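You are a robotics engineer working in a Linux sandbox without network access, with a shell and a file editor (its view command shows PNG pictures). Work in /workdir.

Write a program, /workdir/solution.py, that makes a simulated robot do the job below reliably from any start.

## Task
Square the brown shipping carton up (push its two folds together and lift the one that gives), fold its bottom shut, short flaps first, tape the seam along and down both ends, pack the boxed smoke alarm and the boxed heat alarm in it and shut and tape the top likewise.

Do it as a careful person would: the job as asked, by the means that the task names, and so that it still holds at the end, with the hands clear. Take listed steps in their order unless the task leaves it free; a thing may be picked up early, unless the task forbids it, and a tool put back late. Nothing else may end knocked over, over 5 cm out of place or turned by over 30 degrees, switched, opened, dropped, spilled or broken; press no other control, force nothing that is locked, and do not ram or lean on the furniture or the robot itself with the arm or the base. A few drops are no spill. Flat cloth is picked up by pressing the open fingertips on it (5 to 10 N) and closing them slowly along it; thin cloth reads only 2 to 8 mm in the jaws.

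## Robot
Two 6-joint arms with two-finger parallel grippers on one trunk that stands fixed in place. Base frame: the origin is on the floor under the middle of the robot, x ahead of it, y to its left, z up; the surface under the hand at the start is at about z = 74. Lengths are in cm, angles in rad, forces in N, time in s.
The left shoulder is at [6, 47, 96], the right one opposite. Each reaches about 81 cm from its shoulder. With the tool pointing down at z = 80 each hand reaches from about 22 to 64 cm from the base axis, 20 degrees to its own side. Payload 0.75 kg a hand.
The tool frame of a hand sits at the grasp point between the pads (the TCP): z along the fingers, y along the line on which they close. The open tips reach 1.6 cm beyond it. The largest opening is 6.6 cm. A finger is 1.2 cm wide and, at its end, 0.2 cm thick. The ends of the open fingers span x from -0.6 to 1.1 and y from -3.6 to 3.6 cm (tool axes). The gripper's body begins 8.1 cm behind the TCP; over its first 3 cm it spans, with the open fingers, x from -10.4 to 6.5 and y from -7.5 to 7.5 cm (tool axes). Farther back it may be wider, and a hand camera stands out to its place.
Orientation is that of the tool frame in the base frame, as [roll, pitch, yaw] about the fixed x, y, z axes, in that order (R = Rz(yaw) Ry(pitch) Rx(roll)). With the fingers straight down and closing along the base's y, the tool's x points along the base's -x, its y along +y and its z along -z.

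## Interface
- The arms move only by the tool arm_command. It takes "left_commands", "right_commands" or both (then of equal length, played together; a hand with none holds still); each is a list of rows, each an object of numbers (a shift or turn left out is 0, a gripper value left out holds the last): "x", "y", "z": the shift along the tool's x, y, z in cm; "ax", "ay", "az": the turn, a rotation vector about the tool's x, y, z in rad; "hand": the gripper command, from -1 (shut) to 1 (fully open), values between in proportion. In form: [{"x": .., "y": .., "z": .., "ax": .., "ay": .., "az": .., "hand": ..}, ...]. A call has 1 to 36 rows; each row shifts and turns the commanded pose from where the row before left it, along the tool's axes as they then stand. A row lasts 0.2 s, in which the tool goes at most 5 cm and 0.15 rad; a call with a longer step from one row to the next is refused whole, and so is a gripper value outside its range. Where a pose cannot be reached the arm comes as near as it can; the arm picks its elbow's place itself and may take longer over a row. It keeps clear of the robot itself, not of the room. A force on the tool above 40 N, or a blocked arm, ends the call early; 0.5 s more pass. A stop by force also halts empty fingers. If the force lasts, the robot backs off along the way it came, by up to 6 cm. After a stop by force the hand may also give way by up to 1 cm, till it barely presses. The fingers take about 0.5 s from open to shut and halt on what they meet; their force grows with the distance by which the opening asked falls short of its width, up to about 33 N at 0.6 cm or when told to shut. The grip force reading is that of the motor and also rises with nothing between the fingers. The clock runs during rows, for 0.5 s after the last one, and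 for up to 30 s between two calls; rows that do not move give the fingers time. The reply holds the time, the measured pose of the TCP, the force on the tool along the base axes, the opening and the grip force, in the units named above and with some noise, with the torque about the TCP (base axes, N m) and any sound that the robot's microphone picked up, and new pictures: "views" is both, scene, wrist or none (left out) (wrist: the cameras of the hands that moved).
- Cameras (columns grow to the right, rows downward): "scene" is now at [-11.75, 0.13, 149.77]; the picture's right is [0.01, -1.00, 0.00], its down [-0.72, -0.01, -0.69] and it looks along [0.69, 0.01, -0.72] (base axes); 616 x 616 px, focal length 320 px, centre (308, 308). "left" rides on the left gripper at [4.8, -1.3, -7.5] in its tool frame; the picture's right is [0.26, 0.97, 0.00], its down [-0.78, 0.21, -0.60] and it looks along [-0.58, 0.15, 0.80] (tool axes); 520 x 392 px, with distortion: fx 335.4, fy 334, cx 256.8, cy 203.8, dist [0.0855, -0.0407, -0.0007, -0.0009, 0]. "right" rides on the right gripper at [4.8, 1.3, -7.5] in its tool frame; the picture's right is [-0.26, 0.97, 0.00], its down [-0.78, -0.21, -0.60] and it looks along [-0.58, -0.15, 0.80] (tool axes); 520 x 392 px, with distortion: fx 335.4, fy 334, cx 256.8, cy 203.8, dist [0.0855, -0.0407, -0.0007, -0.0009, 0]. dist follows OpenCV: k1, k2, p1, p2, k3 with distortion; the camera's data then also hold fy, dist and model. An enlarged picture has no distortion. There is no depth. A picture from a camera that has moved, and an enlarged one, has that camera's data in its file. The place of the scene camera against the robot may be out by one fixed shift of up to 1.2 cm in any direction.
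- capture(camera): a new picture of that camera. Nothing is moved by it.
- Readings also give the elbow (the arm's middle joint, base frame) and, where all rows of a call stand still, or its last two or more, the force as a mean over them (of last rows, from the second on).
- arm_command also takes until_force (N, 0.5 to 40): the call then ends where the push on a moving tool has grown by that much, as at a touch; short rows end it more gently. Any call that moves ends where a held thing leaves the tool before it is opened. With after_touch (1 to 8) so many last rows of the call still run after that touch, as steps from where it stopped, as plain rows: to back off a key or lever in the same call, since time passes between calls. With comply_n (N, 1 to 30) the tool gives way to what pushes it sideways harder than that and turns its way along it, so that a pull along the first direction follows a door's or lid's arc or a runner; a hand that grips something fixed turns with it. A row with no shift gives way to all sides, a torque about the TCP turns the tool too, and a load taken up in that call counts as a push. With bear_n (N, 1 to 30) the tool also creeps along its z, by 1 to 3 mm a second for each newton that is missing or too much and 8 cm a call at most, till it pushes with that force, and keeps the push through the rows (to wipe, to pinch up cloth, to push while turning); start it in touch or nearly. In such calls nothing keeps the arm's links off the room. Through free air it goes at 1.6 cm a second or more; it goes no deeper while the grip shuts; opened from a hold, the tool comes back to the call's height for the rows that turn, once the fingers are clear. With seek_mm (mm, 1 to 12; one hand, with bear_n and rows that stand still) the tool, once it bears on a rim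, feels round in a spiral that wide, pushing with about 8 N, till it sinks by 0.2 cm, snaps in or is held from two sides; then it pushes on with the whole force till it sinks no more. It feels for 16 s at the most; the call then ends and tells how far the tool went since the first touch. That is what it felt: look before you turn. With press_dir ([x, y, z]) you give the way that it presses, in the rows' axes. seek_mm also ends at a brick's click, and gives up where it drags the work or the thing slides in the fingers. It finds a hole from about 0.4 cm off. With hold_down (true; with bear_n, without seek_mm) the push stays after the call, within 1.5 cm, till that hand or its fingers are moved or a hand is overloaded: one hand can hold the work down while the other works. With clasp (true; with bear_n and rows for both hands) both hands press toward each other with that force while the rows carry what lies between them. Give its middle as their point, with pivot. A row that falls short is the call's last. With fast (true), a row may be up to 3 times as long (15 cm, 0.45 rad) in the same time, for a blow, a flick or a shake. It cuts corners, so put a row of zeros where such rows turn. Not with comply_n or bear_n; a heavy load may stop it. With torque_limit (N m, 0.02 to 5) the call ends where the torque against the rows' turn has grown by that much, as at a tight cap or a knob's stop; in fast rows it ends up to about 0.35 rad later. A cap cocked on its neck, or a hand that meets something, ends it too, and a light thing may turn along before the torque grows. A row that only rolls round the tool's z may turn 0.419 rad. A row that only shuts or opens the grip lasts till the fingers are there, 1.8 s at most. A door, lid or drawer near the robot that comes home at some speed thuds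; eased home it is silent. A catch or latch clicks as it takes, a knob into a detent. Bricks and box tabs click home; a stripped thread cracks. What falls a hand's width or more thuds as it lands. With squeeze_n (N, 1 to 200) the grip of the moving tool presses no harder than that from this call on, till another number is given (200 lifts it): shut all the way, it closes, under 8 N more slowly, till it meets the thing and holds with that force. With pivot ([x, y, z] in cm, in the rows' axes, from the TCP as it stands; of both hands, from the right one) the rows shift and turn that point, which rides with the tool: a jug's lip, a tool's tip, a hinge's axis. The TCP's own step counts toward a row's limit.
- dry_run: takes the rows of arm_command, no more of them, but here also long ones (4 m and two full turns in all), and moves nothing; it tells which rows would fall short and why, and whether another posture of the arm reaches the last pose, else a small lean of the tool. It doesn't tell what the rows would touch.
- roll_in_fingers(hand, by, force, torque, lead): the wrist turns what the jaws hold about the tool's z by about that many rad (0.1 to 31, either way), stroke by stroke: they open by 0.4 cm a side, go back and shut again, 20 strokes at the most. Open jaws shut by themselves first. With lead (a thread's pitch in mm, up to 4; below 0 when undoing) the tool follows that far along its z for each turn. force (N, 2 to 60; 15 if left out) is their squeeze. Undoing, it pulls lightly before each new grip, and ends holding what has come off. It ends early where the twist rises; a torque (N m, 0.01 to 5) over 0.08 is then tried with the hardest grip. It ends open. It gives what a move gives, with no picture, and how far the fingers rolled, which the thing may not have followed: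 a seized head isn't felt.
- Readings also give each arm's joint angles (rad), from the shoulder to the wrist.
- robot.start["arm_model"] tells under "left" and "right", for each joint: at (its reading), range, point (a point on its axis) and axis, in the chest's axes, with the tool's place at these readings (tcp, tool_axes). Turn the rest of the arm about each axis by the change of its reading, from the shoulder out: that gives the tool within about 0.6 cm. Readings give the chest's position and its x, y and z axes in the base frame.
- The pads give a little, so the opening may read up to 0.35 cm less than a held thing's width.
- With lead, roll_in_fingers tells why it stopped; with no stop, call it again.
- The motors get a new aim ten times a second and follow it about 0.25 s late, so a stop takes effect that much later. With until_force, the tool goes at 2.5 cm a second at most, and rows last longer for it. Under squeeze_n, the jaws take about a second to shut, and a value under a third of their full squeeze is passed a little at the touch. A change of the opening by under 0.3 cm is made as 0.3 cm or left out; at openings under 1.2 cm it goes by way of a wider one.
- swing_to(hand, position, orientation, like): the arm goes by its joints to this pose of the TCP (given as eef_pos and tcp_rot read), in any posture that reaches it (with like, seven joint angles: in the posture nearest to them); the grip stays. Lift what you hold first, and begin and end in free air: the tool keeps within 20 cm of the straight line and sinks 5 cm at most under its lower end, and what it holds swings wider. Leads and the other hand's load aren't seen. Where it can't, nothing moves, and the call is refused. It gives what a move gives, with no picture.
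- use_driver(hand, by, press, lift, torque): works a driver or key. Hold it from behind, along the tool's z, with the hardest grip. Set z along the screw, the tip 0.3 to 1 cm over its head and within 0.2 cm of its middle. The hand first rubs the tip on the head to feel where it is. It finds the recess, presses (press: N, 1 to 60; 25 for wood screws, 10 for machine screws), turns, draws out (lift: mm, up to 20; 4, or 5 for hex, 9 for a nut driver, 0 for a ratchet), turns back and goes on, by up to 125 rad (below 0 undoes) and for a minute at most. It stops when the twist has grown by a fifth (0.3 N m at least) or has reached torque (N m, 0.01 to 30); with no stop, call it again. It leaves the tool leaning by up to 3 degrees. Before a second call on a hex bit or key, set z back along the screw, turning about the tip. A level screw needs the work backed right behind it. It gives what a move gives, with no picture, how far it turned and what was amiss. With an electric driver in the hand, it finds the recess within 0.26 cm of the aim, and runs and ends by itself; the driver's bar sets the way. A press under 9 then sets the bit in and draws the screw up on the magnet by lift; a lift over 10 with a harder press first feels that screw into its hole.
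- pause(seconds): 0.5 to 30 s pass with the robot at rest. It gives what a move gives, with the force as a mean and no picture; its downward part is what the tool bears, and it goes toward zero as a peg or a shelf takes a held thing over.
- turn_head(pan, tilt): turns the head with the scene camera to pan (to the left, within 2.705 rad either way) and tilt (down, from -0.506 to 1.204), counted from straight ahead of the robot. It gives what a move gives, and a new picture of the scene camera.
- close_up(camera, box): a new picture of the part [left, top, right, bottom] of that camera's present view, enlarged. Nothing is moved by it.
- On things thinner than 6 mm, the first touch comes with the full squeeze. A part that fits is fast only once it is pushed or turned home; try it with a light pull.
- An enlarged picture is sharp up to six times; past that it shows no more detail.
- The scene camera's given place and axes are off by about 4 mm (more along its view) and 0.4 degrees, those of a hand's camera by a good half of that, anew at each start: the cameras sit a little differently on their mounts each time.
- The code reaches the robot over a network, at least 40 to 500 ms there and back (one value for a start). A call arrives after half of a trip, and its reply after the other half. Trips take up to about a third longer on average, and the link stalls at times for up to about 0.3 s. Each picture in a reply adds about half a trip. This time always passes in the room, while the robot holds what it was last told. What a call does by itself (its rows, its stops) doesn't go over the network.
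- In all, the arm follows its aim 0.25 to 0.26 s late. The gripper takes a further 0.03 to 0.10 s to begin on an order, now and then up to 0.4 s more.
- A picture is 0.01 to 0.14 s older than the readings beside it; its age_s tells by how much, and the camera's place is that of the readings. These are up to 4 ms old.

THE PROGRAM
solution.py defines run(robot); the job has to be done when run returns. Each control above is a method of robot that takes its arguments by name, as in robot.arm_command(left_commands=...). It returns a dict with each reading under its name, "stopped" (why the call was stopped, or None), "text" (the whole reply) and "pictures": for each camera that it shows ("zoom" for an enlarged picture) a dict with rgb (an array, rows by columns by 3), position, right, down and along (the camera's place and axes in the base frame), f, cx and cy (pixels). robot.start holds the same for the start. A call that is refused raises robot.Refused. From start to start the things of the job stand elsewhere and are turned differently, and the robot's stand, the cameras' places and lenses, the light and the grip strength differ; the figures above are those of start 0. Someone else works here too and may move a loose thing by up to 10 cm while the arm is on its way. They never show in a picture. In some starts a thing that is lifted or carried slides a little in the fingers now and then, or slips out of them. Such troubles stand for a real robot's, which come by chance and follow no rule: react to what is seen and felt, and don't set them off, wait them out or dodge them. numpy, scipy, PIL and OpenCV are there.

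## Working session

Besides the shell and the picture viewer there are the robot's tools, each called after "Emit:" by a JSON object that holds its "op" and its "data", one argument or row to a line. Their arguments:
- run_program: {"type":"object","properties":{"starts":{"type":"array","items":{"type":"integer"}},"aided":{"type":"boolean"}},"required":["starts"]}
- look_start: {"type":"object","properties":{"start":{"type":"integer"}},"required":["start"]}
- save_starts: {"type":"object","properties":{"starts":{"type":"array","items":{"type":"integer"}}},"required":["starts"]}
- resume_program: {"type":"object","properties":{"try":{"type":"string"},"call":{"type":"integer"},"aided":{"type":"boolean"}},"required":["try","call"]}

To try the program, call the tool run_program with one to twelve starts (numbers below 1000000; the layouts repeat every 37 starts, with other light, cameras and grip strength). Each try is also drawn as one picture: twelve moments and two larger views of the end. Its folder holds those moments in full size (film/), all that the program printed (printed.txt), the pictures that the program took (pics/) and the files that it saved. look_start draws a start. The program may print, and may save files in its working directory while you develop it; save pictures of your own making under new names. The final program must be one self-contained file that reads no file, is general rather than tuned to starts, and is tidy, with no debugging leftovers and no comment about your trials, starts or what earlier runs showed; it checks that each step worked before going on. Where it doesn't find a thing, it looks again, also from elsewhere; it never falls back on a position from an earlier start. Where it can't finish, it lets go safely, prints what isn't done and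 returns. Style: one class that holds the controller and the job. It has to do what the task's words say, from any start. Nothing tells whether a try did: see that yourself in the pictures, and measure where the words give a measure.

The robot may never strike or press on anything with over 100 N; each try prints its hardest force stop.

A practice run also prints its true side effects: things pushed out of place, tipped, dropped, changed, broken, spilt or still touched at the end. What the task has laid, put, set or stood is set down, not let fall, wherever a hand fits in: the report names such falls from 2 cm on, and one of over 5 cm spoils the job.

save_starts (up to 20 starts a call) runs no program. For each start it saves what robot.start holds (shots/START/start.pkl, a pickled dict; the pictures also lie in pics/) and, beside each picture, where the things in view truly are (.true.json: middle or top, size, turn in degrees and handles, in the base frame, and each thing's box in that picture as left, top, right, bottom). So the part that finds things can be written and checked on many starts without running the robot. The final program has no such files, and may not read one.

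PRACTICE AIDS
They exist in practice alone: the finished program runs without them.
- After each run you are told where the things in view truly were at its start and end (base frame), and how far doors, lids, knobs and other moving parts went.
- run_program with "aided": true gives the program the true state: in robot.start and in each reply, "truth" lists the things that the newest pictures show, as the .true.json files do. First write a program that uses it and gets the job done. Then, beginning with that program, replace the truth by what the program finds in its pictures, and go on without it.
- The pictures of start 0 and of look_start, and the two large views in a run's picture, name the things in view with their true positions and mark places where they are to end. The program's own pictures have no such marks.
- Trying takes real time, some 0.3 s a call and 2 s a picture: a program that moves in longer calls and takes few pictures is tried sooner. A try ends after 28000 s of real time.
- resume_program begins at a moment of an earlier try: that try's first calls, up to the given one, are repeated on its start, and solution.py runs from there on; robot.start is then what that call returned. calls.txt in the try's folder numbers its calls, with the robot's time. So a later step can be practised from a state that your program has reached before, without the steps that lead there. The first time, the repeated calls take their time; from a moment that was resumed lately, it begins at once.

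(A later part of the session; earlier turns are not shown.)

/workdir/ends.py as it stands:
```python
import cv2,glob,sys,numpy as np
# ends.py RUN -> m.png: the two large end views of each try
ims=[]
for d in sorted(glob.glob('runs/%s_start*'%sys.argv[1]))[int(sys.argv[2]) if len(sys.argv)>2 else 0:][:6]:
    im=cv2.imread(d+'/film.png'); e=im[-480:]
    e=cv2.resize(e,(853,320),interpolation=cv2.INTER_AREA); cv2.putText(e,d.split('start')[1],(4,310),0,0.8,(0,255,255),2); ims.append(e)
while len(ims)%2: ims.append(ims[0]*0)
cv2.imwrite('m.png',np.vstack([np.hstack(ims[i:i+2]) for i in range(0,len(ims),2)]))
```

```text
truly, parts that move: brown shipping carton left bottom flap turns from 90 (shut) to 0 (open) degrees: 0 at the start, 0 to 106.2 on the way, 89.7 at the end; brown shipping carton front bottom flap turns from 90 (shut) to 0 (open) degrees: 0 at the start, -2.8 to 90.3 on the way, 90 at the end; brown shipping carton left wall turns from 90 (shut) to 0 (open) degrees: 2 at the start, 2 to 135 on the way, 89.8 at the end; brown shipping carton back bottom flap turns from 90 (shut) to 0 (open) degrees: 0 at the start, -5.3 to 90.3 on the way, 90 at the end; brown shipping carton back wall turns from 90 (shut) to 0 (open) degrees: 178 at the start, 45 to 178 on the way, 90.2 at the end; brown shipping carton left top flap turns from 90 (shut) to 0 (open) degrees: 0 at the start, 0 to 97.9 on the way, 90 at the end; brown shipping carton front top flap turns from 90 (shut) to 0 (open) degrees: 0 at the start, -8.8 to 90.3 on the way, 90.3 at the end; brown shipping carton back top flap turns from 90 (shut) to 0 (open) degrees: 0 at the start, -7.3 to 90.3 on the way, 90.2 at the end

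start 164: the program ran to its end; ended at 939 s after 490 calls; force stops 0; side effects: none; picture: runs/164_start164/film.png
truly, at the start (base frame, cm): brown shipping carton middle [31.1, -21.2, 74.2], turned -83.0 degrees; boxed smoke alarm middle [31.4, 2.4, 79.2], turned -2.0 degrees; brown shipping carton inside top [25.5, -21.9, 82.8], turned -83.0 degrees; boxed heat alarm middle [49.2, 7.4, 79.2], turned -175.0 degrees; brown shipping carton back wall middle [33.3, -38.0, 75.2], turned to 178.0 degrees (shut 90.0, open 0.0); brown shipping carton back top flap middle [43.9, -36.7, 75.2], turned to 0.0 degrees (shut 90.0, open 0.0); brown shipping carton front top flap middle [41.7, -19.8, 74.2], turned to 0.0 degrees (shut 90.0, open 0.0); brown shipping carton left wall middle [30.7, -17.7, 74.9], turned to 2.0 degrees (shut 90.0, open 0.0); brown shipping carton back bottom flap middle [22.8, -39.4, 75.2], turned to 0.0 degrees (shut 90.0, open 0.0); brown shipping carton left top flap middle [40.8, -16.4, 74.9], turned to 0.0 degrees (shut 90.0, open 0.0); brown shipping carton left bottom flap middle [20.5, -19.0, 74.9], turned to 0.0 degrees (shut 90.0, open 0.0); carton leaflet middle [70.1, -18.8, 87.3], turned -90.0 degrees; red tape gun middle [37.4, -63.8, 76.9], turned 5.0 degrees
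truly, at the end (base frame, cm): brown shipping carton middle [43.7, -7.6, 80.5], turned -42.0 degrees; boxed smoke alarm middle [41.6, -17.6, 79.9], turned -46.0 degrees; brown shipping carton inside top [37.8, -14.0, 74.8], turned -42.0 degrees; boxed heat alarm middle [33.8, -10.0, 79.9], turned 135.0 degrees; brown shipping carton back top flap middle [34.9, -17.3, 86.8], turned to 90.0 degrees (shut 90.0, open 0.0); brown shipping carton right top flap middle [43.7, -19.3, 86.4], turned to 89.8 degrees (shut 90.0, open 0.0); brown shipping carton back wall middle [32.0, -20.5, 80.5], turned to 90.2 degrees (shut 90.0, open 0.0); brown shipping carton front top flap middle [40.8, -10.8, 86.8], turned to 90.0 degrees (shut 90.0, open 0.0); brown shipping carton right wall middle [46.9, -22.2, 80.5], turned to 89.8 degrees (shut 90.0, open 0.0); brown shipping carton left top flap middle [32.0, -8.8, 86.4], turned to 89.8 degrees (shut 90.0, open 0.0); red tape gun middle [38.3, -64.0, 76.9], turned 3.0 degrees
truly, parts that move: brown shipping carton back wall turns from 90 (shut) to 0 (open) degrees: 178 at the start, 45 to 178 on the way, 90.2 at the end; brown shipping carton back top flap turns from 90 (shut) to 0 (open) degrees: 0 at the start, -7.1 to 90.3 on the way, 90 at the end; brown shipping carton front top flap turns from 90 (shut) to 0 (open) degrees: 0 at the start, -9.8 to 90.1 on the way, 90 at the end; brown shipping carton left wall turns from 90 (shut) to 0 (open) degrees: 2 at the start, 2 to 135 on the way, 89.8 at the end; brown shipping carton back bottom flap turns from 90 (shut) to 0 (open) degrees: 0 at the start, -5.5 to 90.3 on the way, 90 at the end; brown shipping carton left top flap turns from 90 (shut) to 0 (open) degrees: 0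 at the start, 0 to 97.7 on the way, 89.8 at the end; brown shipping carton left bottom flap turns from 90 (shut) to 0 (open) degrees: 0 at the start, 0 to 99.8 on the way, 89.8 at the end; brown shipping carton front bottom flap turns from 90 (shut) to 0 (open) degrees: 0 at the start, -4.1 to 90.3 on the way, 90 at the end

start 165: the program ran to its end; ended at 955 s after 539 calls; force stops 0; side effects: none; picture: runs/164_start165/film.png
truly, at the start (base frame, cm): boxed smoke alarm middle [39.9, 11.8, 79.2], turned 75.0 degrees; brown shipping carton inside top [32.5, -16.3, 82.8], turned -77.0 degrees; boxed heat alarm middle [52.1, 14.0, 79.2], turned -132.0 degrees; brown shipping carton left wall middle [37.2, -11.6, 74.9], turned to 2.0 degrees (shut 90.0, open 0.0); brown shipping carton left bottom flap middle [27.3, -13.9, 74.9], turned to 0.0 degrees (shut 90.0, open 0.0); brown shipping carton front bottom flap middle [27.7, -17.4, 74.2], turned to 0.0 degrees (shut 90.0, open 0.0); brown shipping carton back wall middle [41.9, -31.6, 75.2], turned to 178.0 degrees (shut 90.0, open 0.0); brown shipping carton back bottom flap middle [31.5, -34.0, 75.2], turned to 0.0 degrees (shut 90.0, open 0.0); brown shipping carton left top flap middle [47.2, -9.3, 74.9], turned to 0.0 degrees (shut 90.0, open 0.0); brown shipping carton front top flap middle [48.4, -12.6, 74.2], turned to 0.0 degrees (shut 90.0, open 0.0); brown shipping carton back top flap middle [52.2, -29.2, 75.2], turned to 0.0 degrees (shut 90.0, open 0.0); red tape gun middle [42.4, -53.8, 76.9], turned 5.0 degrees; carton leaflet middle [74.8, -20.0, 87.3], turned -88.0 degrees
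truly, at the end (base frame, cm): brown shipping carton middle [42.8, -7.6, 80.5], turned -38.0 degrees; brown shipping carton back top flap middle [35.0, -18.1, 86.8], turned to 89.9 degrees (shut 90.0, open 0.0); brown shipping carton right top flap middle [43.7, -19.5, 86.4], turned to 89.7 degrees (shut 90.0, open 0.0); brown shipping carton back wall middle [32.3, -21.5, 80.5], turned to 91.0 degrees (shut 90.0, open 0.0); brown shipping carton left top flap middle [31.4, -9.7, 86.4], turned to 89.7 degrees (shut 90.0, open 0.0); brown shipping carton front top flap middle [40.1, -11.0, 86.8], turned to 90.0 degrees (shut 90.0, open 0.0); brown shipping carton right wall middle [47.2, -22.1, 80.5], turned to 89.0 degrees (shut 90.0, open 0.0); red tape gun middle [43.2, -53.2, 76.9], turned 5.0 degrees
truly, parts that move: brown shipping carton left wall turns from 90 (shut) to 0 (open) degrees: 2 at the start, 2 to 134.4 on the way, 89 at the end; brown shipping carton left bottom flap turns from 90 (shut) to 0 (open) degrees: 0 at the start, 0 to 98.9 on the way, 89.7 at the end; brown shipping carton front bottom flap turns from 90 (shut) to 0 (open) degrees: 0 at the start, -4.8 to 90.3 on the way, 90 at the end; brown shipping carton back wall turns from 90 (shut) to 0 (open) degrees: 178 at the start, 45.6 to 178 on the way, 91 at the end; brown shipping carton back bottom flap turns from 90 (shut) to 0 (open) degrees: 0 at the start, -3.1 to 90.1 on the way, 90 at the end; brown shipping carton left top flap turns from 90 (shut) to 0 (open) degrees: 0 at the start, 0 to 97.9 on the way, 89.7 at the end; brown shipping carton front top flap turns from 90 (shut) to 0 (open) degrees: 0 at the start, -7.1 to 90 on the way, 90 at the end; brown shipping carton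 back top flap turns from 90 (shut) to 0 (open) degrees: 0 at the start, -9.4 to 90.3 on the way, 89.9 at the end

start 166: the program ran to its end; ended at 891 s after 474 calls; force stops 0; side effects: none; picture: runs/164_start166/film.png
truly, at the start (base frame, cm): brown shipping carton middle [44.0, -5.5, 74.2], turned -90.0 degrees; boxed smoke alarm middle [48.3, 14.7, 79.2], turned -145.0 degrees; brown shipping carton inside top [38.3, -5.5, 82.8], turned -90.0 degrees; boxed heat alarm middle [48.6, 25.2, 79.2], turned 161.0 degrees; brown shipping carton back bottom flap middle [33.4, -22.5, 75.2], turned to 0.0 degrees (shut 90.0, open 0.0); brown shipping carton front bottom flap middle [33.4, -5.5, 74.2], turned to 0.0 degrees (shut 90.0, open 0.0); brown shipping carton left bottom flap middle [33.8, -2.0, 74.9], turned to 0.0 degrees (shut 90.0, open 0.0); brown shipping carton back wall middle [44.0, -22.5, 75.2], turned to 178.0 degrees (shut 90.0, open 0.0); brown shipping carton left wall middle [44.0, -2.0, 74.9], turned to 2.0 degrees (shut 90.0, open 0.0); brown shipping carton back top flap middle [54.6, -22.5, 75.2], turned to 0.0 degrees (shut 90.0, open 0.0); brown shipping carton front top flap middle [54.6, -5.5, 74.2], turned to 0.0 degrees (shut 90.0, open 0.0); brown shipping carton left top flap middle [54.2, -2.0, 74.9], turned to 0.0 degrees (shut 90.0, open 0.0)
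truly, at the end (base frame, cm): brown shipping carton middle [44.0, -7.5, 80.5], turned -43.0 degrees; boxed smoke alarm middle [41.7, -17.1, 79.9], turned -39.0 degrees; boxed heat alarm middle [33.5, -9.4, 79.9], turned 140.0 degrees; brown shipping carton back top flap middle [35.2, -17.1, 86.9], turned to 88.6 degrees (shut 90.0, open 0.0); brown shipping carton right top flap middle [43.9, -19.2, 86.4], turned to 89.7 degrees (shut 90.0, open 0.0); brown shipping carton back wall middle [32.3, -20.3, 80.5], turned to 90.3 degrees (shut 90.0, open 0.0); brown shipping carton front top flap middle [41.1, -10.6, 86.8], turned to 90.0 degrees (shut 90.0, open 0.0); brown shipping carton right wall middle [47.1, -22.1, 80.5], turned to 89.7 degrees (shut 90.0, open 0.0); brown shipping carton left top flap middle [32.4, -8.5, 86.4], turned to 89.7 degrees (shut 90.0, open 0.0); red tape gun middle [48.3, -48.7, 76.9], turned 6.0 degrees
truly, parts that move: brown shipping carton back bottom flap turns from 90 (shut) to 0 (open) degrees: 0 at the start, -2.2 to 90.3 on the way, 90 at the end; brown shipping carton front bottom flap turns from 90 (shut) to 0 (open) degrees: 0 at the start, -4 to 90 on the way, 90 at the end; brown shipping carton left bottom flap turns from 90 (shut) to 0 (open) degrees: 0 at the start, 0 to 97.5 on the way, 89.7 at the end; brown shipping carton back wall turns from 90 (shut) to 0 (open) degrees: 178 at the start, 45 to 178 on the way, 90.3 at the end; brown shipping carton left wall turns from 90 (shut) to 0 (open) degrees: 2 at the start, 2 to 135 on the way, 89.7 at the end; brown shipping carton back top flap turns from 90 (shut) to 0 (open) degrees: 0 at the start, -5.9 to 90 on the way, 88.6 at the end; brown shipping carton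 front top flap turns from 90 (shut) to 0 (open) degrees: 0 at the start, -6.6 to 90.2 on the way, 90 at the end; brown shipping carton left top flap turns from 90 (shut) to 0 (open) degrees: 0 at the start, 0 to 96.9 on the way, 89.7 at the end

start 167: the program ran to its end; ended at 1046 s after 528 calls; force stops 1, the hardest at 40 N; side effects: none; picture: runs/164_start167/film.png
truly, at the start (base frame, cm): boxed smoke alarm middle [38.1, 12.5, 79.2], turned 178.0 degrees; brown shipping carton inside top [33.9, -9.4, 82.8], turned -92.0 degrees; boxed heat alarm middle [60.7, 11.9, 79.2], turned 23.0 degrees; brown shipping carton back wall middle [38.9, -26.6, 75.2], turned to 178.0 degrees (shut 90.0, open 0.0); brown shipping carton back bottom flap middle [28.3, -26.2, 75.2], turned to 0.0 degrees (shut 90.0, open 0.0); brown shipping carton back top flap middle [49.5, -27.0, 75.2], turned to 0.0 degrees (shut 90.0, open 0.0); brown shipping carton front bottom flap middle [29.0, -9.2, 74.2], turned to 0.0 degrees (shut 90.0, open 0.0); brown shipping carton left wall middle [39.8, -6.1, 74.9], turned to 2.0 degrees (shut 90.0, open 0.0); brown shipping carton left bottom flap middle [29.5, -5.7, 74.9], turned to 0.0 degrees (shut 90.0, open 0.0); brown shipping carton front top flap middle [50.2, -10.1, 74.2], turned to 0.0 degrees (shut 90.0, open 0.0); brown shipping carton left top flap middle [50.0, -6.5, 74.9], turned to 0.0 degrees (shut 90.0, open 0.0); carton leaflet middle [69.6, -18.1, 87.3], turned -82.0 degrees; red tape gun middle [42.4, -53.8, 76.9], turned 5.0 degrees
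truly, at the end (base frame, cm): brown shipping carton middle [43.8, -7.8, 80.5], turned -41.0 degrees; brown shipping carton back top flap middle [35.4, -17.8, 86.8], turned to 90.1 degrees (shut 90.0, open 0.0); brown shipping carton right top flap middle [44.2, -19.6, 86.4], turned to 89.8 degrees (shut 90.0, open 0.0); brown shipping carton back wall middle [32.6, -21.1, 80.5], turned to 90.2 degrees (shut 90.0, open 0.0); brown shipping carton front top flap middle [41.0, -11.1, 86.8], turned to 90.1 degrees (shut 90.0, open 0.0); brown shipping carton right wall middle [47.5, -22.4, 80.5], turned to 89.8 degrees (shut 90.0, open 0.0); brown shipping carton left top flap middle [32.2, -9.3, 86.4], turned to 89.8 degrees (shut 90.0, open 0.0); red tape gun middle [43.5, -53.7, 76.9], turned 3.0 degrees
truly, parts that move: brown shipping carton back wall turns from 90 (shut) to 0 (open) degrees: 178 at the start, 45 to 178 on the way, 90.2 at the end; brown shipping carton back bottom flap turns from 90 (shut) to 0 (open) degrees: 0 at the start, -4.3 to 90.1 on the way, 90 at the end; brown shipping carton back top flap turns from 90 (shut) to 0 (open) degrees: 0 at the start, -7.8 to 90.3 on the way, 90.1 at the end; brown shipping carton front bottom flap turns from 90 (shut) to 0 (open) degrees: 0 at the start, -3.3 to 90.3 on the way, 90 at the end; brown shipping carton left wall turns from 90 (shut) to 0 (open) degrees: 2 at the start, 2 to 135 on the way, 89.8 at the end; brown shipping carton left bottom flap turns from 90 (shut) to 0 (open) degrees: 0 at the start, 0 to 99.1 on the way, 89.7 at the end; brown shipping carton front top flap turns from 90 (shut) to 0 (open) degrees: 0 at the start, -9.5 to 90.1 on the way, 90.1 at the end; brown shipping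 carton left top flap turns from 90 (shut) to 0 (open) degrees: 0 at the start, 0 to 97.5 on the way, 89.8 at the end

start 168: the program ran to its end; ended at 979 s after 481 calls; force stops 0; side effects: none; picture: runs/164_start168/film.png
truly, at the start (base frame, cm): boxed smoke alarm middle [39.4, 6.1, 79.2], turned 48.0 degrees; brown shipping carton inside top [40.2, -20.3, 82.8], turned -98.0 degrees; boxed heat alarm middle [57.9, 4.8, 79.2], turned 152.0 degrees; brown shipping carton back wall middle [43.5, -37.9, 75.2], turned to 178.0 degrees (shut 90.0, open 0.0); brown shipping carton left wall middle [46.3, -17.6, 74.9], turned to 2.0 degrees (shut 90.0, open 0.0); brown shipping carton back bottom flap middle [33.0, -36.4, 75.2], turned to 0.0 degrees (shut 90.0, open 0.0); brown shipping carton front bottom flap middle [35.3, -19.6, 74.2], turned to 0.0 degrees (shut 90.0, open 0.0); brown shipping carton left bottom flap middle [36.2, -16.2, 74.9], turned to 0.0 degrees (shut 90.0, open 0.0); brown shipping carton back top flap middle [54.0, -39.4, 75.2], turned to 0.0 degrees (shut 90.0, open 0.0); brown shipping carton front top flap middle [56.4, -22.6, 74.2], turned to 0.0 degrees (shut 90.0, open 0.0); brown shipping carton left top flap middle [56.5, -19.0, 74.9], turned to 0.0 degrees (shut 90.0, open 0.0); carton leaflet middle [72.4, -42.0, 87.3], turned -98.0 degrees; red tape gun middle [42.4, -63.8, 76.9], turned 5.0 degrees
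truly, at the end (base frame, cm): brown shipping carton middle [42.9, -7.7, 80.5], turned -42.0 degrees; brown shipping carton back top flap middle [34.2, -17.4, 86.8], turned to 90.1 degrees (shut 90.0, open 0.0); brown shipping carton right top flap middle [43.0, -19.4, 86.4], turned to 90.0 degrees (shut 90.0, open 0.0); brown shipping carton back wall middle [31.3, -20.6, 80.5], turned to 90.1 degrees (shut 90.0, open 0.0); brown shipping carton right wall middle [46.2, -22.3, 80.5], turned to 89.9 degrees (shut 90.0, open 0.0); brown shipping carton front top flap middle [40.0, -10.9, 86.8], turned to 90.3 degrees (shut 90.0, open 0.0); brown shipping carton left top flap middle [31.2, -8.9, 86.4], turned to 90.0 degrees (shut 90.0, open 0.0); red tape gun middle [43.4, -63.3, 76.9], turned 7.0 degrees
truly, parts that move: brown shipping carton back wall turns from 90 (shut) to 0 (open) degrees: 178 at the start, 45 to 178 on the way, 90.1 at the end; brown shipping carton left wall turns from 90 (shut) to 0 (open) degrees: 2 at the start, 2 to 135 on the way, 89.9 at the end; brown shipping carton back bottom flap turns from 90 (shut) to 0 (open) degrees: 0 at the start, -2.6 to 90.3 on the way, 90 at the end; brown shipping carton front bottom flap turns from 90 (shut) to 0 (open) degrees: 0 at the start, -5.7 to 90.3 on the way, 90 at the end; brown shipping carton left bottom flap turns from 90 (shut) to 0 (open) degrees: 0 at the start, 0 to 97.7 on the way, 89.7 at the end; brown shipping carton back top flap turns from 90 (shut) to 0 (open) degrees: 0 at the start, -8.2 to 90.3 on the way, 90.1 at the end; brown shipping carton front top flap turns from 90 (shut) to 0 (open) degrees: 0 at the start, -5.4 to 90.3 on the way, 90.3 at the end; brown shipping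 carton left top flap turns from 90 (shut) to 0 (open) degrees: 0 at the start, 0 to 97.8 on the way, 90 at the end

start 169: the program ran to its end; ended at 845 s after 456 calls; force stops 0; side effects: none; picture: runs/164_start169/film.png
truly, at the start (base frame, cm): boxed smoke alarm middle [36.4, 11.9, 79.2], turned 14.0 degrees; brown shipping carton inside top [34.4, -7.6, 82.8], turned -78.0 degrees; boxed heat alarm middle [54.9, 16.3, 79.2], turned 180.0 degrees; brown shipping carton left bottom flap middle [29.3, -5.2, 74.9], turned to 0.0 degrees (shut 90.0, open 0.0); brown shipping carton front bottom flap middle [29.6, -8.7, 74.2], turned to 0.0 degrees (shut 90.0, open 0.0); brown shipping carton left wall middle [39.3, -3.0, 74.9], turned to 2.0 degrees (shut 90.0, open 0.0); brown shipping carton back bottom flap middle [33.2, -25.3, 75.2], turned to 0.0 degrees (shut 90.0, open 0.0); brown shipping carton back wall middle [43.6, -23.1, 75.2], turned to 178.0 degrees (shut 90.0, open 0.0); brown shipping carton left top flap middle [49.3, -0.9, 74.9], turned to 0.0 degrees (shut 90.0, open 0.0); brown shipping carton front top flap middle [50.4, -4.2, 74.2], turned to 0.0 degrees (shut 90.0, open 0.0); brown shipping carton back top flap middle [54.0, -20.8, 75.2], turned to 0.0 degrees (shut 90.0, open 0.0)
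truly, at the end (base frame, cm): brown shipping carton middle [43.7, -8.0, 80.5], turned -43.0 degrees; brown shipping carton back top flap middle [34.8, -17.6, 86.8], turned to 90.1 degrees (shut 90.0, open 0.0); brown shipping carton right top flap middle [43.5, -19.7, 86.4], turned to 90.0 degrees (shut 90.0, open 0.0); brown shipping carton back wall middle [31.9, -20.7, 80.5], turned to 90.3 degrees (shut 90.0, open 0.0); brown shipping carton right wall middle [46.7, -22.7, 80.5], turned to 89.7 degrees (shut 90.0, open 0.0); brown shipping carton front top flap middle [40.8, -11.1, 86.8], turned to 90.3 degrees (shut 90.0, open 0.0); brown shipping carton left top flap middle [32.1, -9.0, 86.4], turned to 90.0 degrees (shut 90.0, open 0.0); red tape gun middle [48.3, -58.9, 76.9], turned 6.0 degrees
truly, parts that move: brown shipping carton left bottom flap turns from 90 (shut) to 0 (open) degrees: 0 at the start, 0 to 107.2 on the way, 89.7 at the end; brown shipping carton front bottom flap turns from 90 (shut) to 0 (open) degrees: 0 at the start, -3.5 to 90.3 on the way, 90 at the end; brown shipping carton left wall turns from 90 (shut) to 0 (open) degrees: 2 at the start, 2 to 135 on the way, 89.7 at the end; brown shipping carton back bottom flap turns from 90 (shut) to 0 (open) degrees: 0 at the start, -5.5 to 90.3 on the way, 90 at the end; brown shipping carton back wall turns from 90 (shut) to 0 (open) degrees: 178 at the start, 45 to 178 on the way, 90.3 at the end; brown shipping carton left top flap turns from 90 (shut) to 0 (open) degrees: 0 at the start, -0.2 to 98.2 on the way, 90 at the end; brown shipping carton front top flap turns from 90 (shut) to 0 (open) degrees: 0 at the start, -6.4 to 90.3 on the way, 90.3 at the end; brown shipping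 carton back top flap turns from 90 (shut) to 0 (open) degrees: 0 at the start, -7.2 to 90.3 on the way, 90.1 at the end

start 170: the program ran to its end; ended at 1581 s after 872 calls; force stops 0; side effects: sh smoke is still touched; sh heat is still touched; picture: runs/164_start170/film.png
truly, at the start (base frame, cm): boxed smoke alarm middle [32.7, 12.4, 79.2], turned 73.0 degrees; brown shipping carton inside top [41.6, -10.0, 82.8], turned -90.0 degrees; boxed heat alarm middle [47.5, 12.1, 79.2], turned 43.0 degrees; brown shipping carton left bottom flap middle [37.0, -6.5, 74.9], turned to 0.0 degrees (shut 90.0, open 0.0); brown shipping carton front bottom flap middle [36.6, -10.0, 74.2], turned to 0.0 degrees (shut 90.0, open 0.0); brown shipping carton back bottom flap middle [36.7, -27.0, 75.2], turned to 0.0 degrees (shut 90.0, open 0.0); brown shipping carton left wall middle [47.2, -6.4, 74.9], turned to 2.0 degrees (shut 90.0, open 0.0); brown shipping carton back wall middle [47.4, -26.9, 75.2], turned to 178.0 degrees (shut 90.0, open 0.0); brown shipping carton left top flap middle [57.5, -6.4, 74.9], turned to 0.0 degrees (shut 90.0, open 0.0); brown shipping carton front top flap middle [57.9, -9.9, 74.2], turned to 0.0 degrees (shut 90.0, open 0.0); brown shipping carton back top flap middle [58.0, -26.9, 75.2], turned to 0.0 degrees (shut 90.0, open 0.0)
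truly, at the end (base frame, cm): brown shipping carton middle [33.3, -21.5, 88.9], turned -30.0 degrees; boxed smoke alarm middle [-6.6, -3.9, 88.5], turned -96.0 degrees; brown shipping carton inside top [37.6, -14.0, 94.6], turned -30.0 degrees; boxed heat alarm middle [7.0, -3.6, 88.5], turned 86.0 degrees; brown shipping carton front bottom flap middle [35.4, -17.8, 95.2], turned to 90.0 degrees (shut 90.0, open 0.0); brown shipping carton right bottom flap middle [44.4, -17.9, 94.8], turned to 89.7 degrees (shut 90.0, open 0.0); brown shipping carton left bottom flap middle [30.8, -10.0, 94.8], turned to 89.7 degrees (shut 90.0, open 0.0); brown shipping carton right wall middle [48.1, -20.1, 88.9], turned to 90.3 degrees (shut 90.0, open 0.0); brown shipping carton back bottom flap middle [39.7, -10.2, 95.3], turned to 89.2 degrees (shut 90.0, open 0.0); brown shipping carton front top flap middle [33.5, -21.1, 78.3], turned to 5.6 degrees (shut 90.0, open 0.0); brown shipping carton left wall middle [27.0, -7.9, 88.9], turned to 90.3 degrees (shut 90.0, open 0.0); red tape gun middle [47.4, -48.2, 76.9], turned 6.0 degrees; brown shipping carton back wall middle [41.9, -6.4, 88.9], turned to 89.7 degrees (shut 90.0, open 0.0); brown shipping carton right top flap middle [48.1, -20.1, 78.6], turned to -0.0 degrees (shut 90.0, open 0.0)
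truly, parts that move: brown shipping carton left bottom flap turns from 90 (shut) to 0 (open) degrees: 0 at the start, 0 to 99 on the way, 89.7 at the end; brown shipping carton front bottom flap turns from 90 (shut) to 0 (open) degrees: 0 at the start, -6 to 90.3 on the way, 90 at the end; brown shipping carton back bottom flap turns from 90 (shut) to 0 (open) degrees: 0 at the start, -3.2 to 90.3 on the way, 89.2 at the end; brown shipping carton left wall turns from 90 (shut) to 0 (open) degrees: 2 at the start, 2 to 133.4 on the way, 90.3 at the end; brown shipping carton back wall turns from 90 (shut) to 0 (open) degrees: 178 at the start, 46.6 to 178 on the way, 89.7 at the end; brown shipping carton left top flap turns from 90 (shut) to 0 (open) degrees: 0 at the start, 0 to 0 on the way, 0 at the end; brown shipping carton front top flap turns from 90 (shut) to 0 (open) degrees: 0 at the start, -1.3 to 11.4 on the way, 5.6 at the end; brown shipping carton back top flap turns from 90 (shut) to 0 (open) degrees: 0 at the start, -3.4 to 5.7 on the way, -2.2 at the end
Not done, because the tape broke: taping the bottom, turning the carton over, packing the alarms, folding the top shut, taping the top.

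start 171: the program ran to its end; ended at 841 s after 483 calls; force stops 0; side effects: none; picture: runs/164_start171/film.png
truly, at the start (base frame, cm): boxed smoke alarm middle [34.6, 9.2, 79.2], turned 108.0 degrees; brown shipping carton inside top [34.7, -17.2, 82.8], turned -73.0 degrees; boxed heat alarm middle [55.4, 6.4, 79.2], turned -167.0 degrees; brown shipping carton back wall middle [45.2, -31.8, 75.2], turned to 178.0 degrees (shut 90.0, open 0.0); brown shipping carton back bottom flap middle [35.0, -34.9, 75.2], turned to 0.0 degrees (shut 90.0, open 0.0); brown shipping carton left wall middle [39.2, -12.2, 74.9], turned to 2.0 degrees (shut 90.0, open 0.0); brown shipping carton front bottom flap middle [30.0, -18.6, 74.2], turned to 0.0 degrees (shut 90.0, open 0.0); brown shipping carton left bottom flap middle [29.4, -15.2, 74.9], turned to 0.0 degrees (shut 90.0, open 0.0); brown shipping carton back top flap middle [55.3, -28.6, 75.2], turned to 0.0 degrees (shut 90.0, open 0.0); brown shipping carton front top flap middle [50.4, -12.4, 74.2], turned to 0.0 degrees (shut 90.0, open 0.0); brown shipping carton left top flap middle [48.9, -9.1, 74.9], turned to 0.0 degrees (shut 90.0, open 0.0); carton leaflet middle [73.7, -15.4, 87.3], turned -91.0 degrees
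truly, at the end (base frame, cm): brown shipping carton middle [43.1, -8.1, 80.5], turned -41.0 degrees; brown shipping carton back top flap middle [34.5, -17.9, 86.8], turned to 90.2 degrees (shut 90.0, open 0.0); brown shipping carton right top flap middle [43.3, -19.8, 86.4], turned to 90.0 degrees (shut 90.0, open 0.0); brown shipping carton back wall middle [31.7, -21.2, 80.5], turned to 90.1 degrees (shut 90.0, open 0.0); brown shipping carton right wall middle [46.5, -22.7, 80.5], turned to 89.9 degrees (shut 90.0, open 0.0); brown shipping carton front top flap middle [40.3, -11.3, 86.8], turned to 90.3 degrees (shut 90.0, open 0.0); brown shipping carton left top flap middle [31.5, -9.4, 86.4], turned to 90.0 degrees (shut 90.0, open 0.0); red tape gun middle [43.5, -63.8, 76.9], turned 3.0 degrees
truly, parts that move: brown shipping carton back wall turns from 90 (shut) to 0 (open) degrees: 178 at the start, 45 to 178 on the way, 90.1 at the end; brown shipping carton back bottom flap turns from 90 (shut) to 0 (open) degrees: 0 at the start, -5.3 to 90.3 on the way, 90 at the end; brown shipping carton left wall turns from 90 (shut) to 0 (open) degrees: 2 at the start, 2 to 135 on the way, 89.9 at the end; brown shipping carton front bottom flap turns from 90 (shut) to 0 (open) degrees: 0 at the start, -5.1 to 90.3 on the way, 90 at the end; brown shipping carton left bottom flap turns from 90 (shut) to 0 (open) degrees: 0 at the start, 0 to 101.8 on the way, 89.8 at the end; brown shipping carton back top flap turns from 90 (shut) to 0 (open) degrees: 0 at the start, -8 to 90.3 on the way, 90.2 at the end; brown shipping carton front top flap turns from 90 (shut) to 0 (open) degrees: 0 at the start, -9.6 to 90.3 on the way, 90.3 at the end; brown shipping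 carton left top flap turns from 90 (shut) to 0 (open) degrees: 0 at the start, 0 to 97.8 on the way, 90 at the end
```

```bash
cd /workdir && cmp solution.py final_164.py && echo same && python3 ends.py 164 0 && cp m.png m0.png && python3 ends.py 164 6 && cp m.png m6.png && ls -d */164_* 164_* 2>/dev/null | head -20; ls
```

```text
same
runs/164_start160
runs/164_start161
runs/164_start162
runs/164_start163
runs/164_start164
runs/164_start165
runs/164_start166
runs/164_start167
runs/164_start168
runs/164_start169
runs/164_start170
runs/164_start171
__pycache__
build.py
cart.py
col.py
col2.py
dopt.py
e1.py
e10.py
e11.py
e12.py
e13.py
e14.py
e15.py
e16.py
e17.py
e18.py
e19.py
e2.py
e20.py
e21.py
e22.py
e23.py
e24.py
e25.py
e26.py
e27.py
e28.py
e29.py
e3.py
e4.py
e5.py
e6.py
e7.py
e8.py
e9.py
e9b.py
ed.py
ends.py
fake.py
final_129.py
final_155.py
final_164.py
fitk.py
fw.py
fw2.py
fw3.py
fwst.py
geo.py
grid.py
hv.py
k1.py
k10.py
k11.py
k12.py
k13.py
k14.py
k2.py
k3.py
k4.py
k5.py
k6.py
k7.py
k8.py
k9.py
lat.py
lg.py
lib.py
lint.py
m.png
m0.png
m2.png
m6.png
maps.py
mk.sh
mont.py
o0.txt
o1.txt
p1.py
p2.py
pics
rl.py
rl2.py
runs
shots
side.py
sl.py
solution.py
src
st.py
st1.py
st2.py
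start0
t1.py
t2.py
t3.py
t4.py
t5.py
tab.py
tail.py
tips.pkl
tr.py
v10.py
v11.py
v12.py
v13.py
v14.py
v15.py
v16.py
v17.py
v18.py
v19.py
v2.py
v20.py
v21.py
v22.py
v23.py
v24.py
v25.py
v26.py
v27.py
v28.py
v3.py
v4.py
v5.py
v6.py
v7.py
v8.py
v9.py
vc.py
vc2.py
vs.py
vt.py
x.py
x1.py
x10.py
x11.py
x12.py
x13.py
x14.py
x15.py
x2.py
x3.py
x4.py
x5.py
x6.py
x7.py
x8.py
x9.py
x_clasp.py
x_topple.py
xpic.py
```

```bash
cd /workdir && sed -n 560,860p src/e_job.py
```

```text
            """The pads keep the gun from hanging straight, so the hand first swings its tip well forward."""
            self.travel(right=laying(yaw, home_twist, 15, 31))
            self.travel(right=laying(yaw, home_twist, 90, 7))
            self.move(1.0, right=laying(yaw, home_twist, 90, 1.5))
            self.touch_down("right")
            self.move(1.5, right=[laying(yaw, home_twist, angle) for angle in range(84, 0, -5)])
            self.touch_down("right")
            self.release("right", 5.5)
            self.move(2.0, right=laying(yaw, home_twist, 0, 20, 5.5))
            self.go_home("right")

        def ease(option):
            yaw, pitch, twist, home_twist = option
            up = [taking(yaw, pitch, twist)(0, height=height) for height in (0, 18, 36)]
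            down = [laying(yaw, home_twist, *stage) for stage in ((15, 31), (90,), (60,), (30,), (0,))]
            room = min(clearance(outline_at(up[0]), *block) for block in (DECK_BLOCK, ARM_BLOCK))
            margin = min(joint_margin("right", up), joint_margin("right", down), room / 10, 0.3)
            return margin - (abs(pitch) / 3 + abs(twist) + abs(home_twist)) / 200

        yaw, pitch, twist, home_twist = max(product((0, 180), (0, -20, 12, 20), (0, -12, 12), (0, -15, 15)), key=ease)
        self.note("relay", yaw, pitch, twist, home_twist, ease((yaw, pitch, twist, home_twist)), loud=True)
        at = taking(yaw, pitch, twist)
        self.astray.add("tape gun")
        self.travel(right=at(0, height=20, jaw=5.5))
        self.move(right=at(0, height=7, jaw=5.5))
        self.settle("right")
        self.confirm("tape gun")
        self.move(1.0, right=at(0, jaw=5.5))
        self.settle("right")
        self.grip("right", HANDLE, lay_down)
        self.move(1.5, right=at(0, height=34))
        self.note("hanging")
        lay_down()

    def topple_gun(self, gun):
        """Pushes over a gun that stands on its roll, toward the free part of the table."""
        def way(lean, yaw):
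            return [Aim.touching(gun.at(3.5, side * y, z), gun.rot @ rx(side * lean) @ rz(yaw) @ DOWN, TIP, 0)
                    for y, z in ((-7, 22), (-6, 8), (-2.5, 8), (5, 9.5), (5, 22))]

        side = np.sign(gun.local(GUN_LANE.toward(self.gun_home, 0.5).origin)[1])
        ways = [way(*option) for option in product((25, 12, 0), (0, 180))]
        hover, *push = max(ways, key=lambda way: min(joint_margin("right", way), 0.15))
        self.travel(right=hover)
        self.move(1.2, right=push)
        self.go_home("right")

    def ready_gun(self):
        """Sees to it that the gun lies the right way up and can be taken; gives its place."""
        for _ in range(4):
            fallen = self.find_fallen("tape gun")
            gun = fallen or self.find_gun()
            if not fallen and self.within_reach(gun):
                return gun
            if self.seen["tape gun"][0] in STANDING_GUNS:
                self.topple_gun(gun)
            else:
                self.relay_gun(gun, -1 if fallen else 1)
        raise Trouble("the tape gun lies so that it cannot be taken")

    def take_gun(self, gun):
        place = self.within_reach(gun)
        self.astray.add("tape gun")
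        hover, grasp = (self.gun_aim(place, height, 5.5, 0) for height in (7, 0))
        self.travel(right=hover.shifted(14 * UP))
        self.move(right=hover)
        self.settle("right")
        self.confirm("tape gun")
        self.move(1.0, right=grasp)
        self.settle("right")
        self.grip("right", HANDLE, self.return_gun)
        self.gun_grasp = GUN_GRASP
        self.move(1.0, right=self.gun_aim(place, 6))
        self.move(right=self.gun_aim(place, 30))

    def return_gun(self):
        """Lowers the gun well away from the other things, if the wrist allows, and carries it low to its place."""
        place = self.within_reach(self.gun_home) or self.gun_home
        lane = GUN_LANE if joint_margin("right", [self.gun_aim(low, 9) for low in (GUN_LANE, place)]) > 0 else place
        self.travel(right=self.gun_aim(lane, 30))
        self.move(2.5, right=[self.gun_aim(lane, 9), self.gun_aim(place, 9), self.gun_aim(place, 3)])
        self.settle("right")
        self.move(0.5, right=self.gun_aim(place, 0.6 + self.gun_grasp.pos[2] - GUN_GRASP.pos[2]))
        self.touch_down("right")
        self.release("right", 5.5)
        self.move(2.0, right=self.aim["right"].shifted(20 * UP))
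        self.go_home("right")
        self.astray.remove("tape gun")

    @property
    def roller(self):
        return (GUN_ROLLER - self.gun_grasp.pos) @ self.gun_grasp.rot

    def rolling(self, along, height, tilt, force=(0, 0), frame=None):
        """The gun upright, tilted forward by `tilt`, its roller at that point of the seam's plane."""
        frame = frame or self.carton
        gun = frame.rot @ rx(-tilt) @ -np.eye(3)[::-1]
        push = frame.rot @ vec(0, *force)
        give = GUN_GIVE * (push @ gun[:, 1]) * gun[:, 1]
        spot = frame.at(GUN_DRIFT * (END + along), along, height)
        aim = Aim.touching(spot + give, gun @ self.gun_grasp.rot, self.roller, 0, push)
        weight = np.r_[GUN_WEIGHT * UP, np.cross(gun @ (GUN_MIDDLE - self.gun_grasp.pos), GUN_WEIGHT * UP) / 100]
        return aim._replace(wrench=aim.wrench + weight)

    def measure_gun(self):
        """Holds the gun upright and edge on to the camera, and sees how it sits in the fingers."""
        self.gun_grasp = GUN_GRASP._replace(rot=ry(-GUN_SAG) @ GUN_GRASP.rot)
        self.travel(right=self.rolling(0, 0, 0, frame=Place(vec(38, -40, TABLE + 14), 51)))
        view = self.look(self.aim["right"].pos - 4 * UP, 21)
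        self.gun_grasp, share = view.fit_grasp(gun_shape, self.measured("right"), self.gun_grasp)
        self.note("gun held", self.gun_grasp.pos, np.degrees(rotvec(self.gun_grasp.rot @ GUN_GRASP.rot.T)), share)
        sag = np.degrees(np.linalg.norm(rotvec(self.gun_grasp.rot @ GUN_GRASP.rot.T)))
        if share < 0.25 or sag > 13 or np.linalg.norm(self.gun_grasp.pos - GUN_GRASP.pos) > 1.6:
            raise Trouble("the tape gun has slid in the fingers")

    def roll(self, *legs, speed=0.8, limit=2.8):
        """Rolls through the legs; gives how far the roller ends from the last one (along, height)."""
        self.move(speed, right=[self.rolling(*leg) for leg in legs])
        aim = self.aim["right"]
        miss = (self.tool_point("right", self.roller) - aim.pos - aim.rot @ self.roller) @ self.carton.rot
        self.note("roll", np.round(legs[-1][:3], 1), miss)
        if np.linalg.norm(miss) > limit:
            raise Trouble("the roller left its track")
        return miss[1:]

    def hold_from_side(self):
        def aim(x, y, z, push=0):
            return Aim.touching(self.carton.at(x, y, z), self.carton.rot @ rz(120) @ leaning("right", 40),
                                LOWER_CORNER, 0, -push * UP)

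        self.lift(3, "left")
        self.move(left=self.aim["left"].shifted(self.carton.rot @ vec(0, 8, 6)))
        self.travel(left=aim(7, 9, 9))
        self.move(1.5, left=[aim(6, 4, 3), aim(6, 4, 0.6), aim(6, 4, 0.6, 12)])

    def stick_tape(self):
        """Sticks the tape low on the first end wall, which takes it only near its middle; gives the roller's place."""
        start, middle = self.rolling(-END - ROLLER - 3, 3, 0), self.carton
        self.travel(right=start.shifted(vec(-3, -10, 0)))
        self.move(2.0, right=start)
        self.heard.clear()
        for lane in (0, 0.9, -0.9):
            self.carton, wall, press = Place(middle.at(lane, 0, 0), middle.yaw), -END - ROLLER, (8, 0)
            self.move(2.0, right=self.rolling(wall - 2, TAIL, -5))
            self.settle("right", limit=4)
            wall += self.roll((wall, TAIL, -5), (wall, TAIL, -5, press))[0]
            wall += self.roll((wall, TAIL, -5, press), (wall, -1.5, -5, press))[0]
            if self.heard[-2:] == ["rip", "rip"]:
                return wall
            self.note("lane", lane, loud=True)
            self.roll((wall - 1, -1.5, -5), (wall - 3, -1.5, -5))
        raise Trouble("the tape did not stick to the first end wall")

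    def roll_up(self, wall):
        """Rolls up the first end wall and over its edge; gives the roller's place there."""
        for height in np.arange(0, 3.7, 0.4):
            if self.roll((wall, height, -5, (8, 0)), limit=7)[0] > 2:
                break
        self.heard.clear()
        top = ROLLER + 1.5 * BOARD
        top += self.roll((wall + 3.2, height, -5), (wall + 3.2, top, -5, (0, -8)))[1]
        return wall + END + ROLLER, top

    def roll_over(self, edge, top):
        """Rolls on until the roller has dropped over the far edge; gives the wall's place and the roller's lag.

        The tape's pull and the friction of the joints hold it up by that much more than usual.
        """
        levels = [0.0]
        for beyond in (-1.5, *np.arange(-0.7, 3, 0.5)):
            tilt = np.interp(beyond, [-1.5, -0.7], [50, 56])
            ahead, above = self.roll((edge + beyond, top, tilt, (0, -8)), limit=4.5)
            if above < -1.1 or levels[-1] - 0.2 < above < max(levels) - 0.7:
                self.note("far edge")
                return edge + beyond + ahead - 0.75, max(above + 1.5, -0.3)
            levels.append(above)
        raise Trouble("the roller did not get to the end of the seam")

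    def roll_down(self, wall, brink):
        """Rolls down the far wall from the height of its brink, and tilts the gun back until its blade cuts.

        The roller is drawn clear of the edge before it presses, or it would climb back over it.
        """
        press, rips = (-8, 0), self.heard.count("rip")
        wall += self.roll((wall + 0.5, brink + 0.4, 58, (0, -8)), (wall, brink - 0.9, 62, (-4, -3)),
                          (wall, brink - 1.8, 65, press))[0]
        if "snap" in self.heard:
            raise Trouble("the tape broke")
        for low in brink + self.tail - vec(0, 0.8, 1.6):
            miss = self.roll((wall, low, 65, press))
            if self.heard.count("rip") > rips + 1:
                break
        wall, low = vec(wall, low) + miss * vec(1, -1)
        self.heard.clear()
        for tilt in (56, *range(48, 20, -4)):
            self.roll((wall, low, tilt, (-5, 0)), limit=4)
            if "snap" in self.heard:
                break
        self.roll((wall + 1, low, tilt), (wall + 3, low, tilt), (wall + 3, 6, 30), speed=1.5)

    def lay_tape(self):
        """Lays one strip. The gun droops in the pads as it tilts, and does so further once the roller hangs free."""
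        self.measure_gun()
        middle, top = self.roll_up(self.stick_tape())
        top += self.roll((middle - 3, top, -5, (1, -8)))[1]
        self.note("on top")
        self.hold_from_side()
        droop = self.roll((middle + 5, top, 17, (1, -8)), (middle + 9, top, 35, (1, -8)))[1]
        wall, lag = self.roll_over(middle + END, top + droop)
        self.roll_down(wall, top - ROLLER - BOARD + 2 * droop - 1.8 * lag)

    def hold_shut(self):
        """Presses both long flaps down with the open left fingertips, near the end of the seam."""
        def aim(height, push=0.0):
            return Aim.touching(self.carton.at(0, 7.5, 0.6 + height), self.carton.rot @ leaning("left", 35),
                                LOWER_CORNER, OPEN, -push * UP)

        self.travel(left=aim(12))
        self.move(left=aim(7.5))
        self.confirm("carton")
        self.move(1.2, left=[aim(5), aim(2.5, 5), aim(0, 9), aim(0, 12)])
        self.note("held shut", self.carton.local(self.tool_point("left", LOWER_CORNER)))

    def tape(self, end):
        if end not in self.taped:
            self.slide(TAPING, end)
            self.hold_shut()
            gun = self.ready_gun()
            self.find_carton(end)
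            self.take_gun(gun)
            self.lay_tape()
            self.taped.add(end)
            self.lift(5, "left")
            self.go_home("left")
            self.move(right=self.rolling(0, 8, 30))
            self.return_gun()
        if not self.shows_tape(end):
            self.taped.remove(end)
            self.tail = TAIL - 0.7
            raise Trouble("the tape has a gap or ends short")
        self.tidy_gun()

    def tidy_gun(self):
        """Makes sure that the gun lies as it did at first."""
        for tries_left in (2, 1, 0):
            gun = self.ready_gun()
            if gun.distance(self.gun_home) < 3.5 and abs(wrap(gun.yaw - self.gun_home.yaw)) < 22:
                return
            if tries_left:
                self.take_gun(gun)
                self.return_gun()
        raise Trouble("the tape gun is not back in its place")

    def shows_tape(self, end):
        """Whether tape, more orange than the board beside it, shows all along the seam and down the near end wall."""
        def orange(lanes, y, z):
            return np.median(view.sample(view.tint, np.array([self.carton.at(x, y, z) for x in lanes])) @ vec(0, 1, 1))

        self.find_carton(end)
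        view = self.look(self.carton.origin, 18)
        strip = [(y, 1.5 * BOARD) for y in np.arange(-11, 11.1, 0.5)] + [(END, -z) for z in np.arange(1.1, 6.2, 0.5)]
        contrast = [orange((-1, 0, 1), *spot) - orange((-7, -6, -5, 5, 6, 7), *spot) for spot in strip]
        self.note("taped", sliding_window_view(contrast, 4).max(axis=1).min())
        return sliding_window_view(contrast, 4).max(axis=1).min() > 0.17

    # ------------------------------------------------------------------------ the job

    def get_ready(self):
        for hand in SIDE:
            self.swing(hand, self.reading(hand).shifted(UP))
        self.go_home(*SIDE)
        self.calibrate()
        self.gun_home = self.find_gun()

    def steps(self):
        return [("getting ready", lambda: self.persist(self.get_ready)),
                ("setting the boxes aside", lambda: self.persist(self.park_boxes, tries=8)),
                ("squaring the carton up", lambda: self.persist(self.square_up, tries=8)),
                ("standing the carton bottom up", lambda: self.persist(self.stand_up)),
                ("folding the bottom shut", lambda: self.persist(self.fold_shut, "bottom")),
                ("taping the bottom", lambda: self.persist(self.tape, "bottom", tries=8)),
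                ("turning the carton over", lambda: self.persist(self.turn_over)),
                ("packing the alarms", self.pack),
                ("folding the top shut", lambda: self.persist(self.fold_shut, "top")),
                ("taping the top", lambda: self.persist(self.tape, "top", tries=8))]

    def run(self):
        steps = self.steps()
        for index, (_, step) in enumerate(steps):
            try:
                step()
            except (Trouble, self.robot.Refused) as trouble:
                print(f"Not done, because {trouble}: " + ", ".join(name for name, _ in steps[index:]) + ".")
                with suppress(Trouble, self.robot.Refused):
                    self.clear_hands()
                return


def run(robot):
    CartonPacker(robot).run()
```

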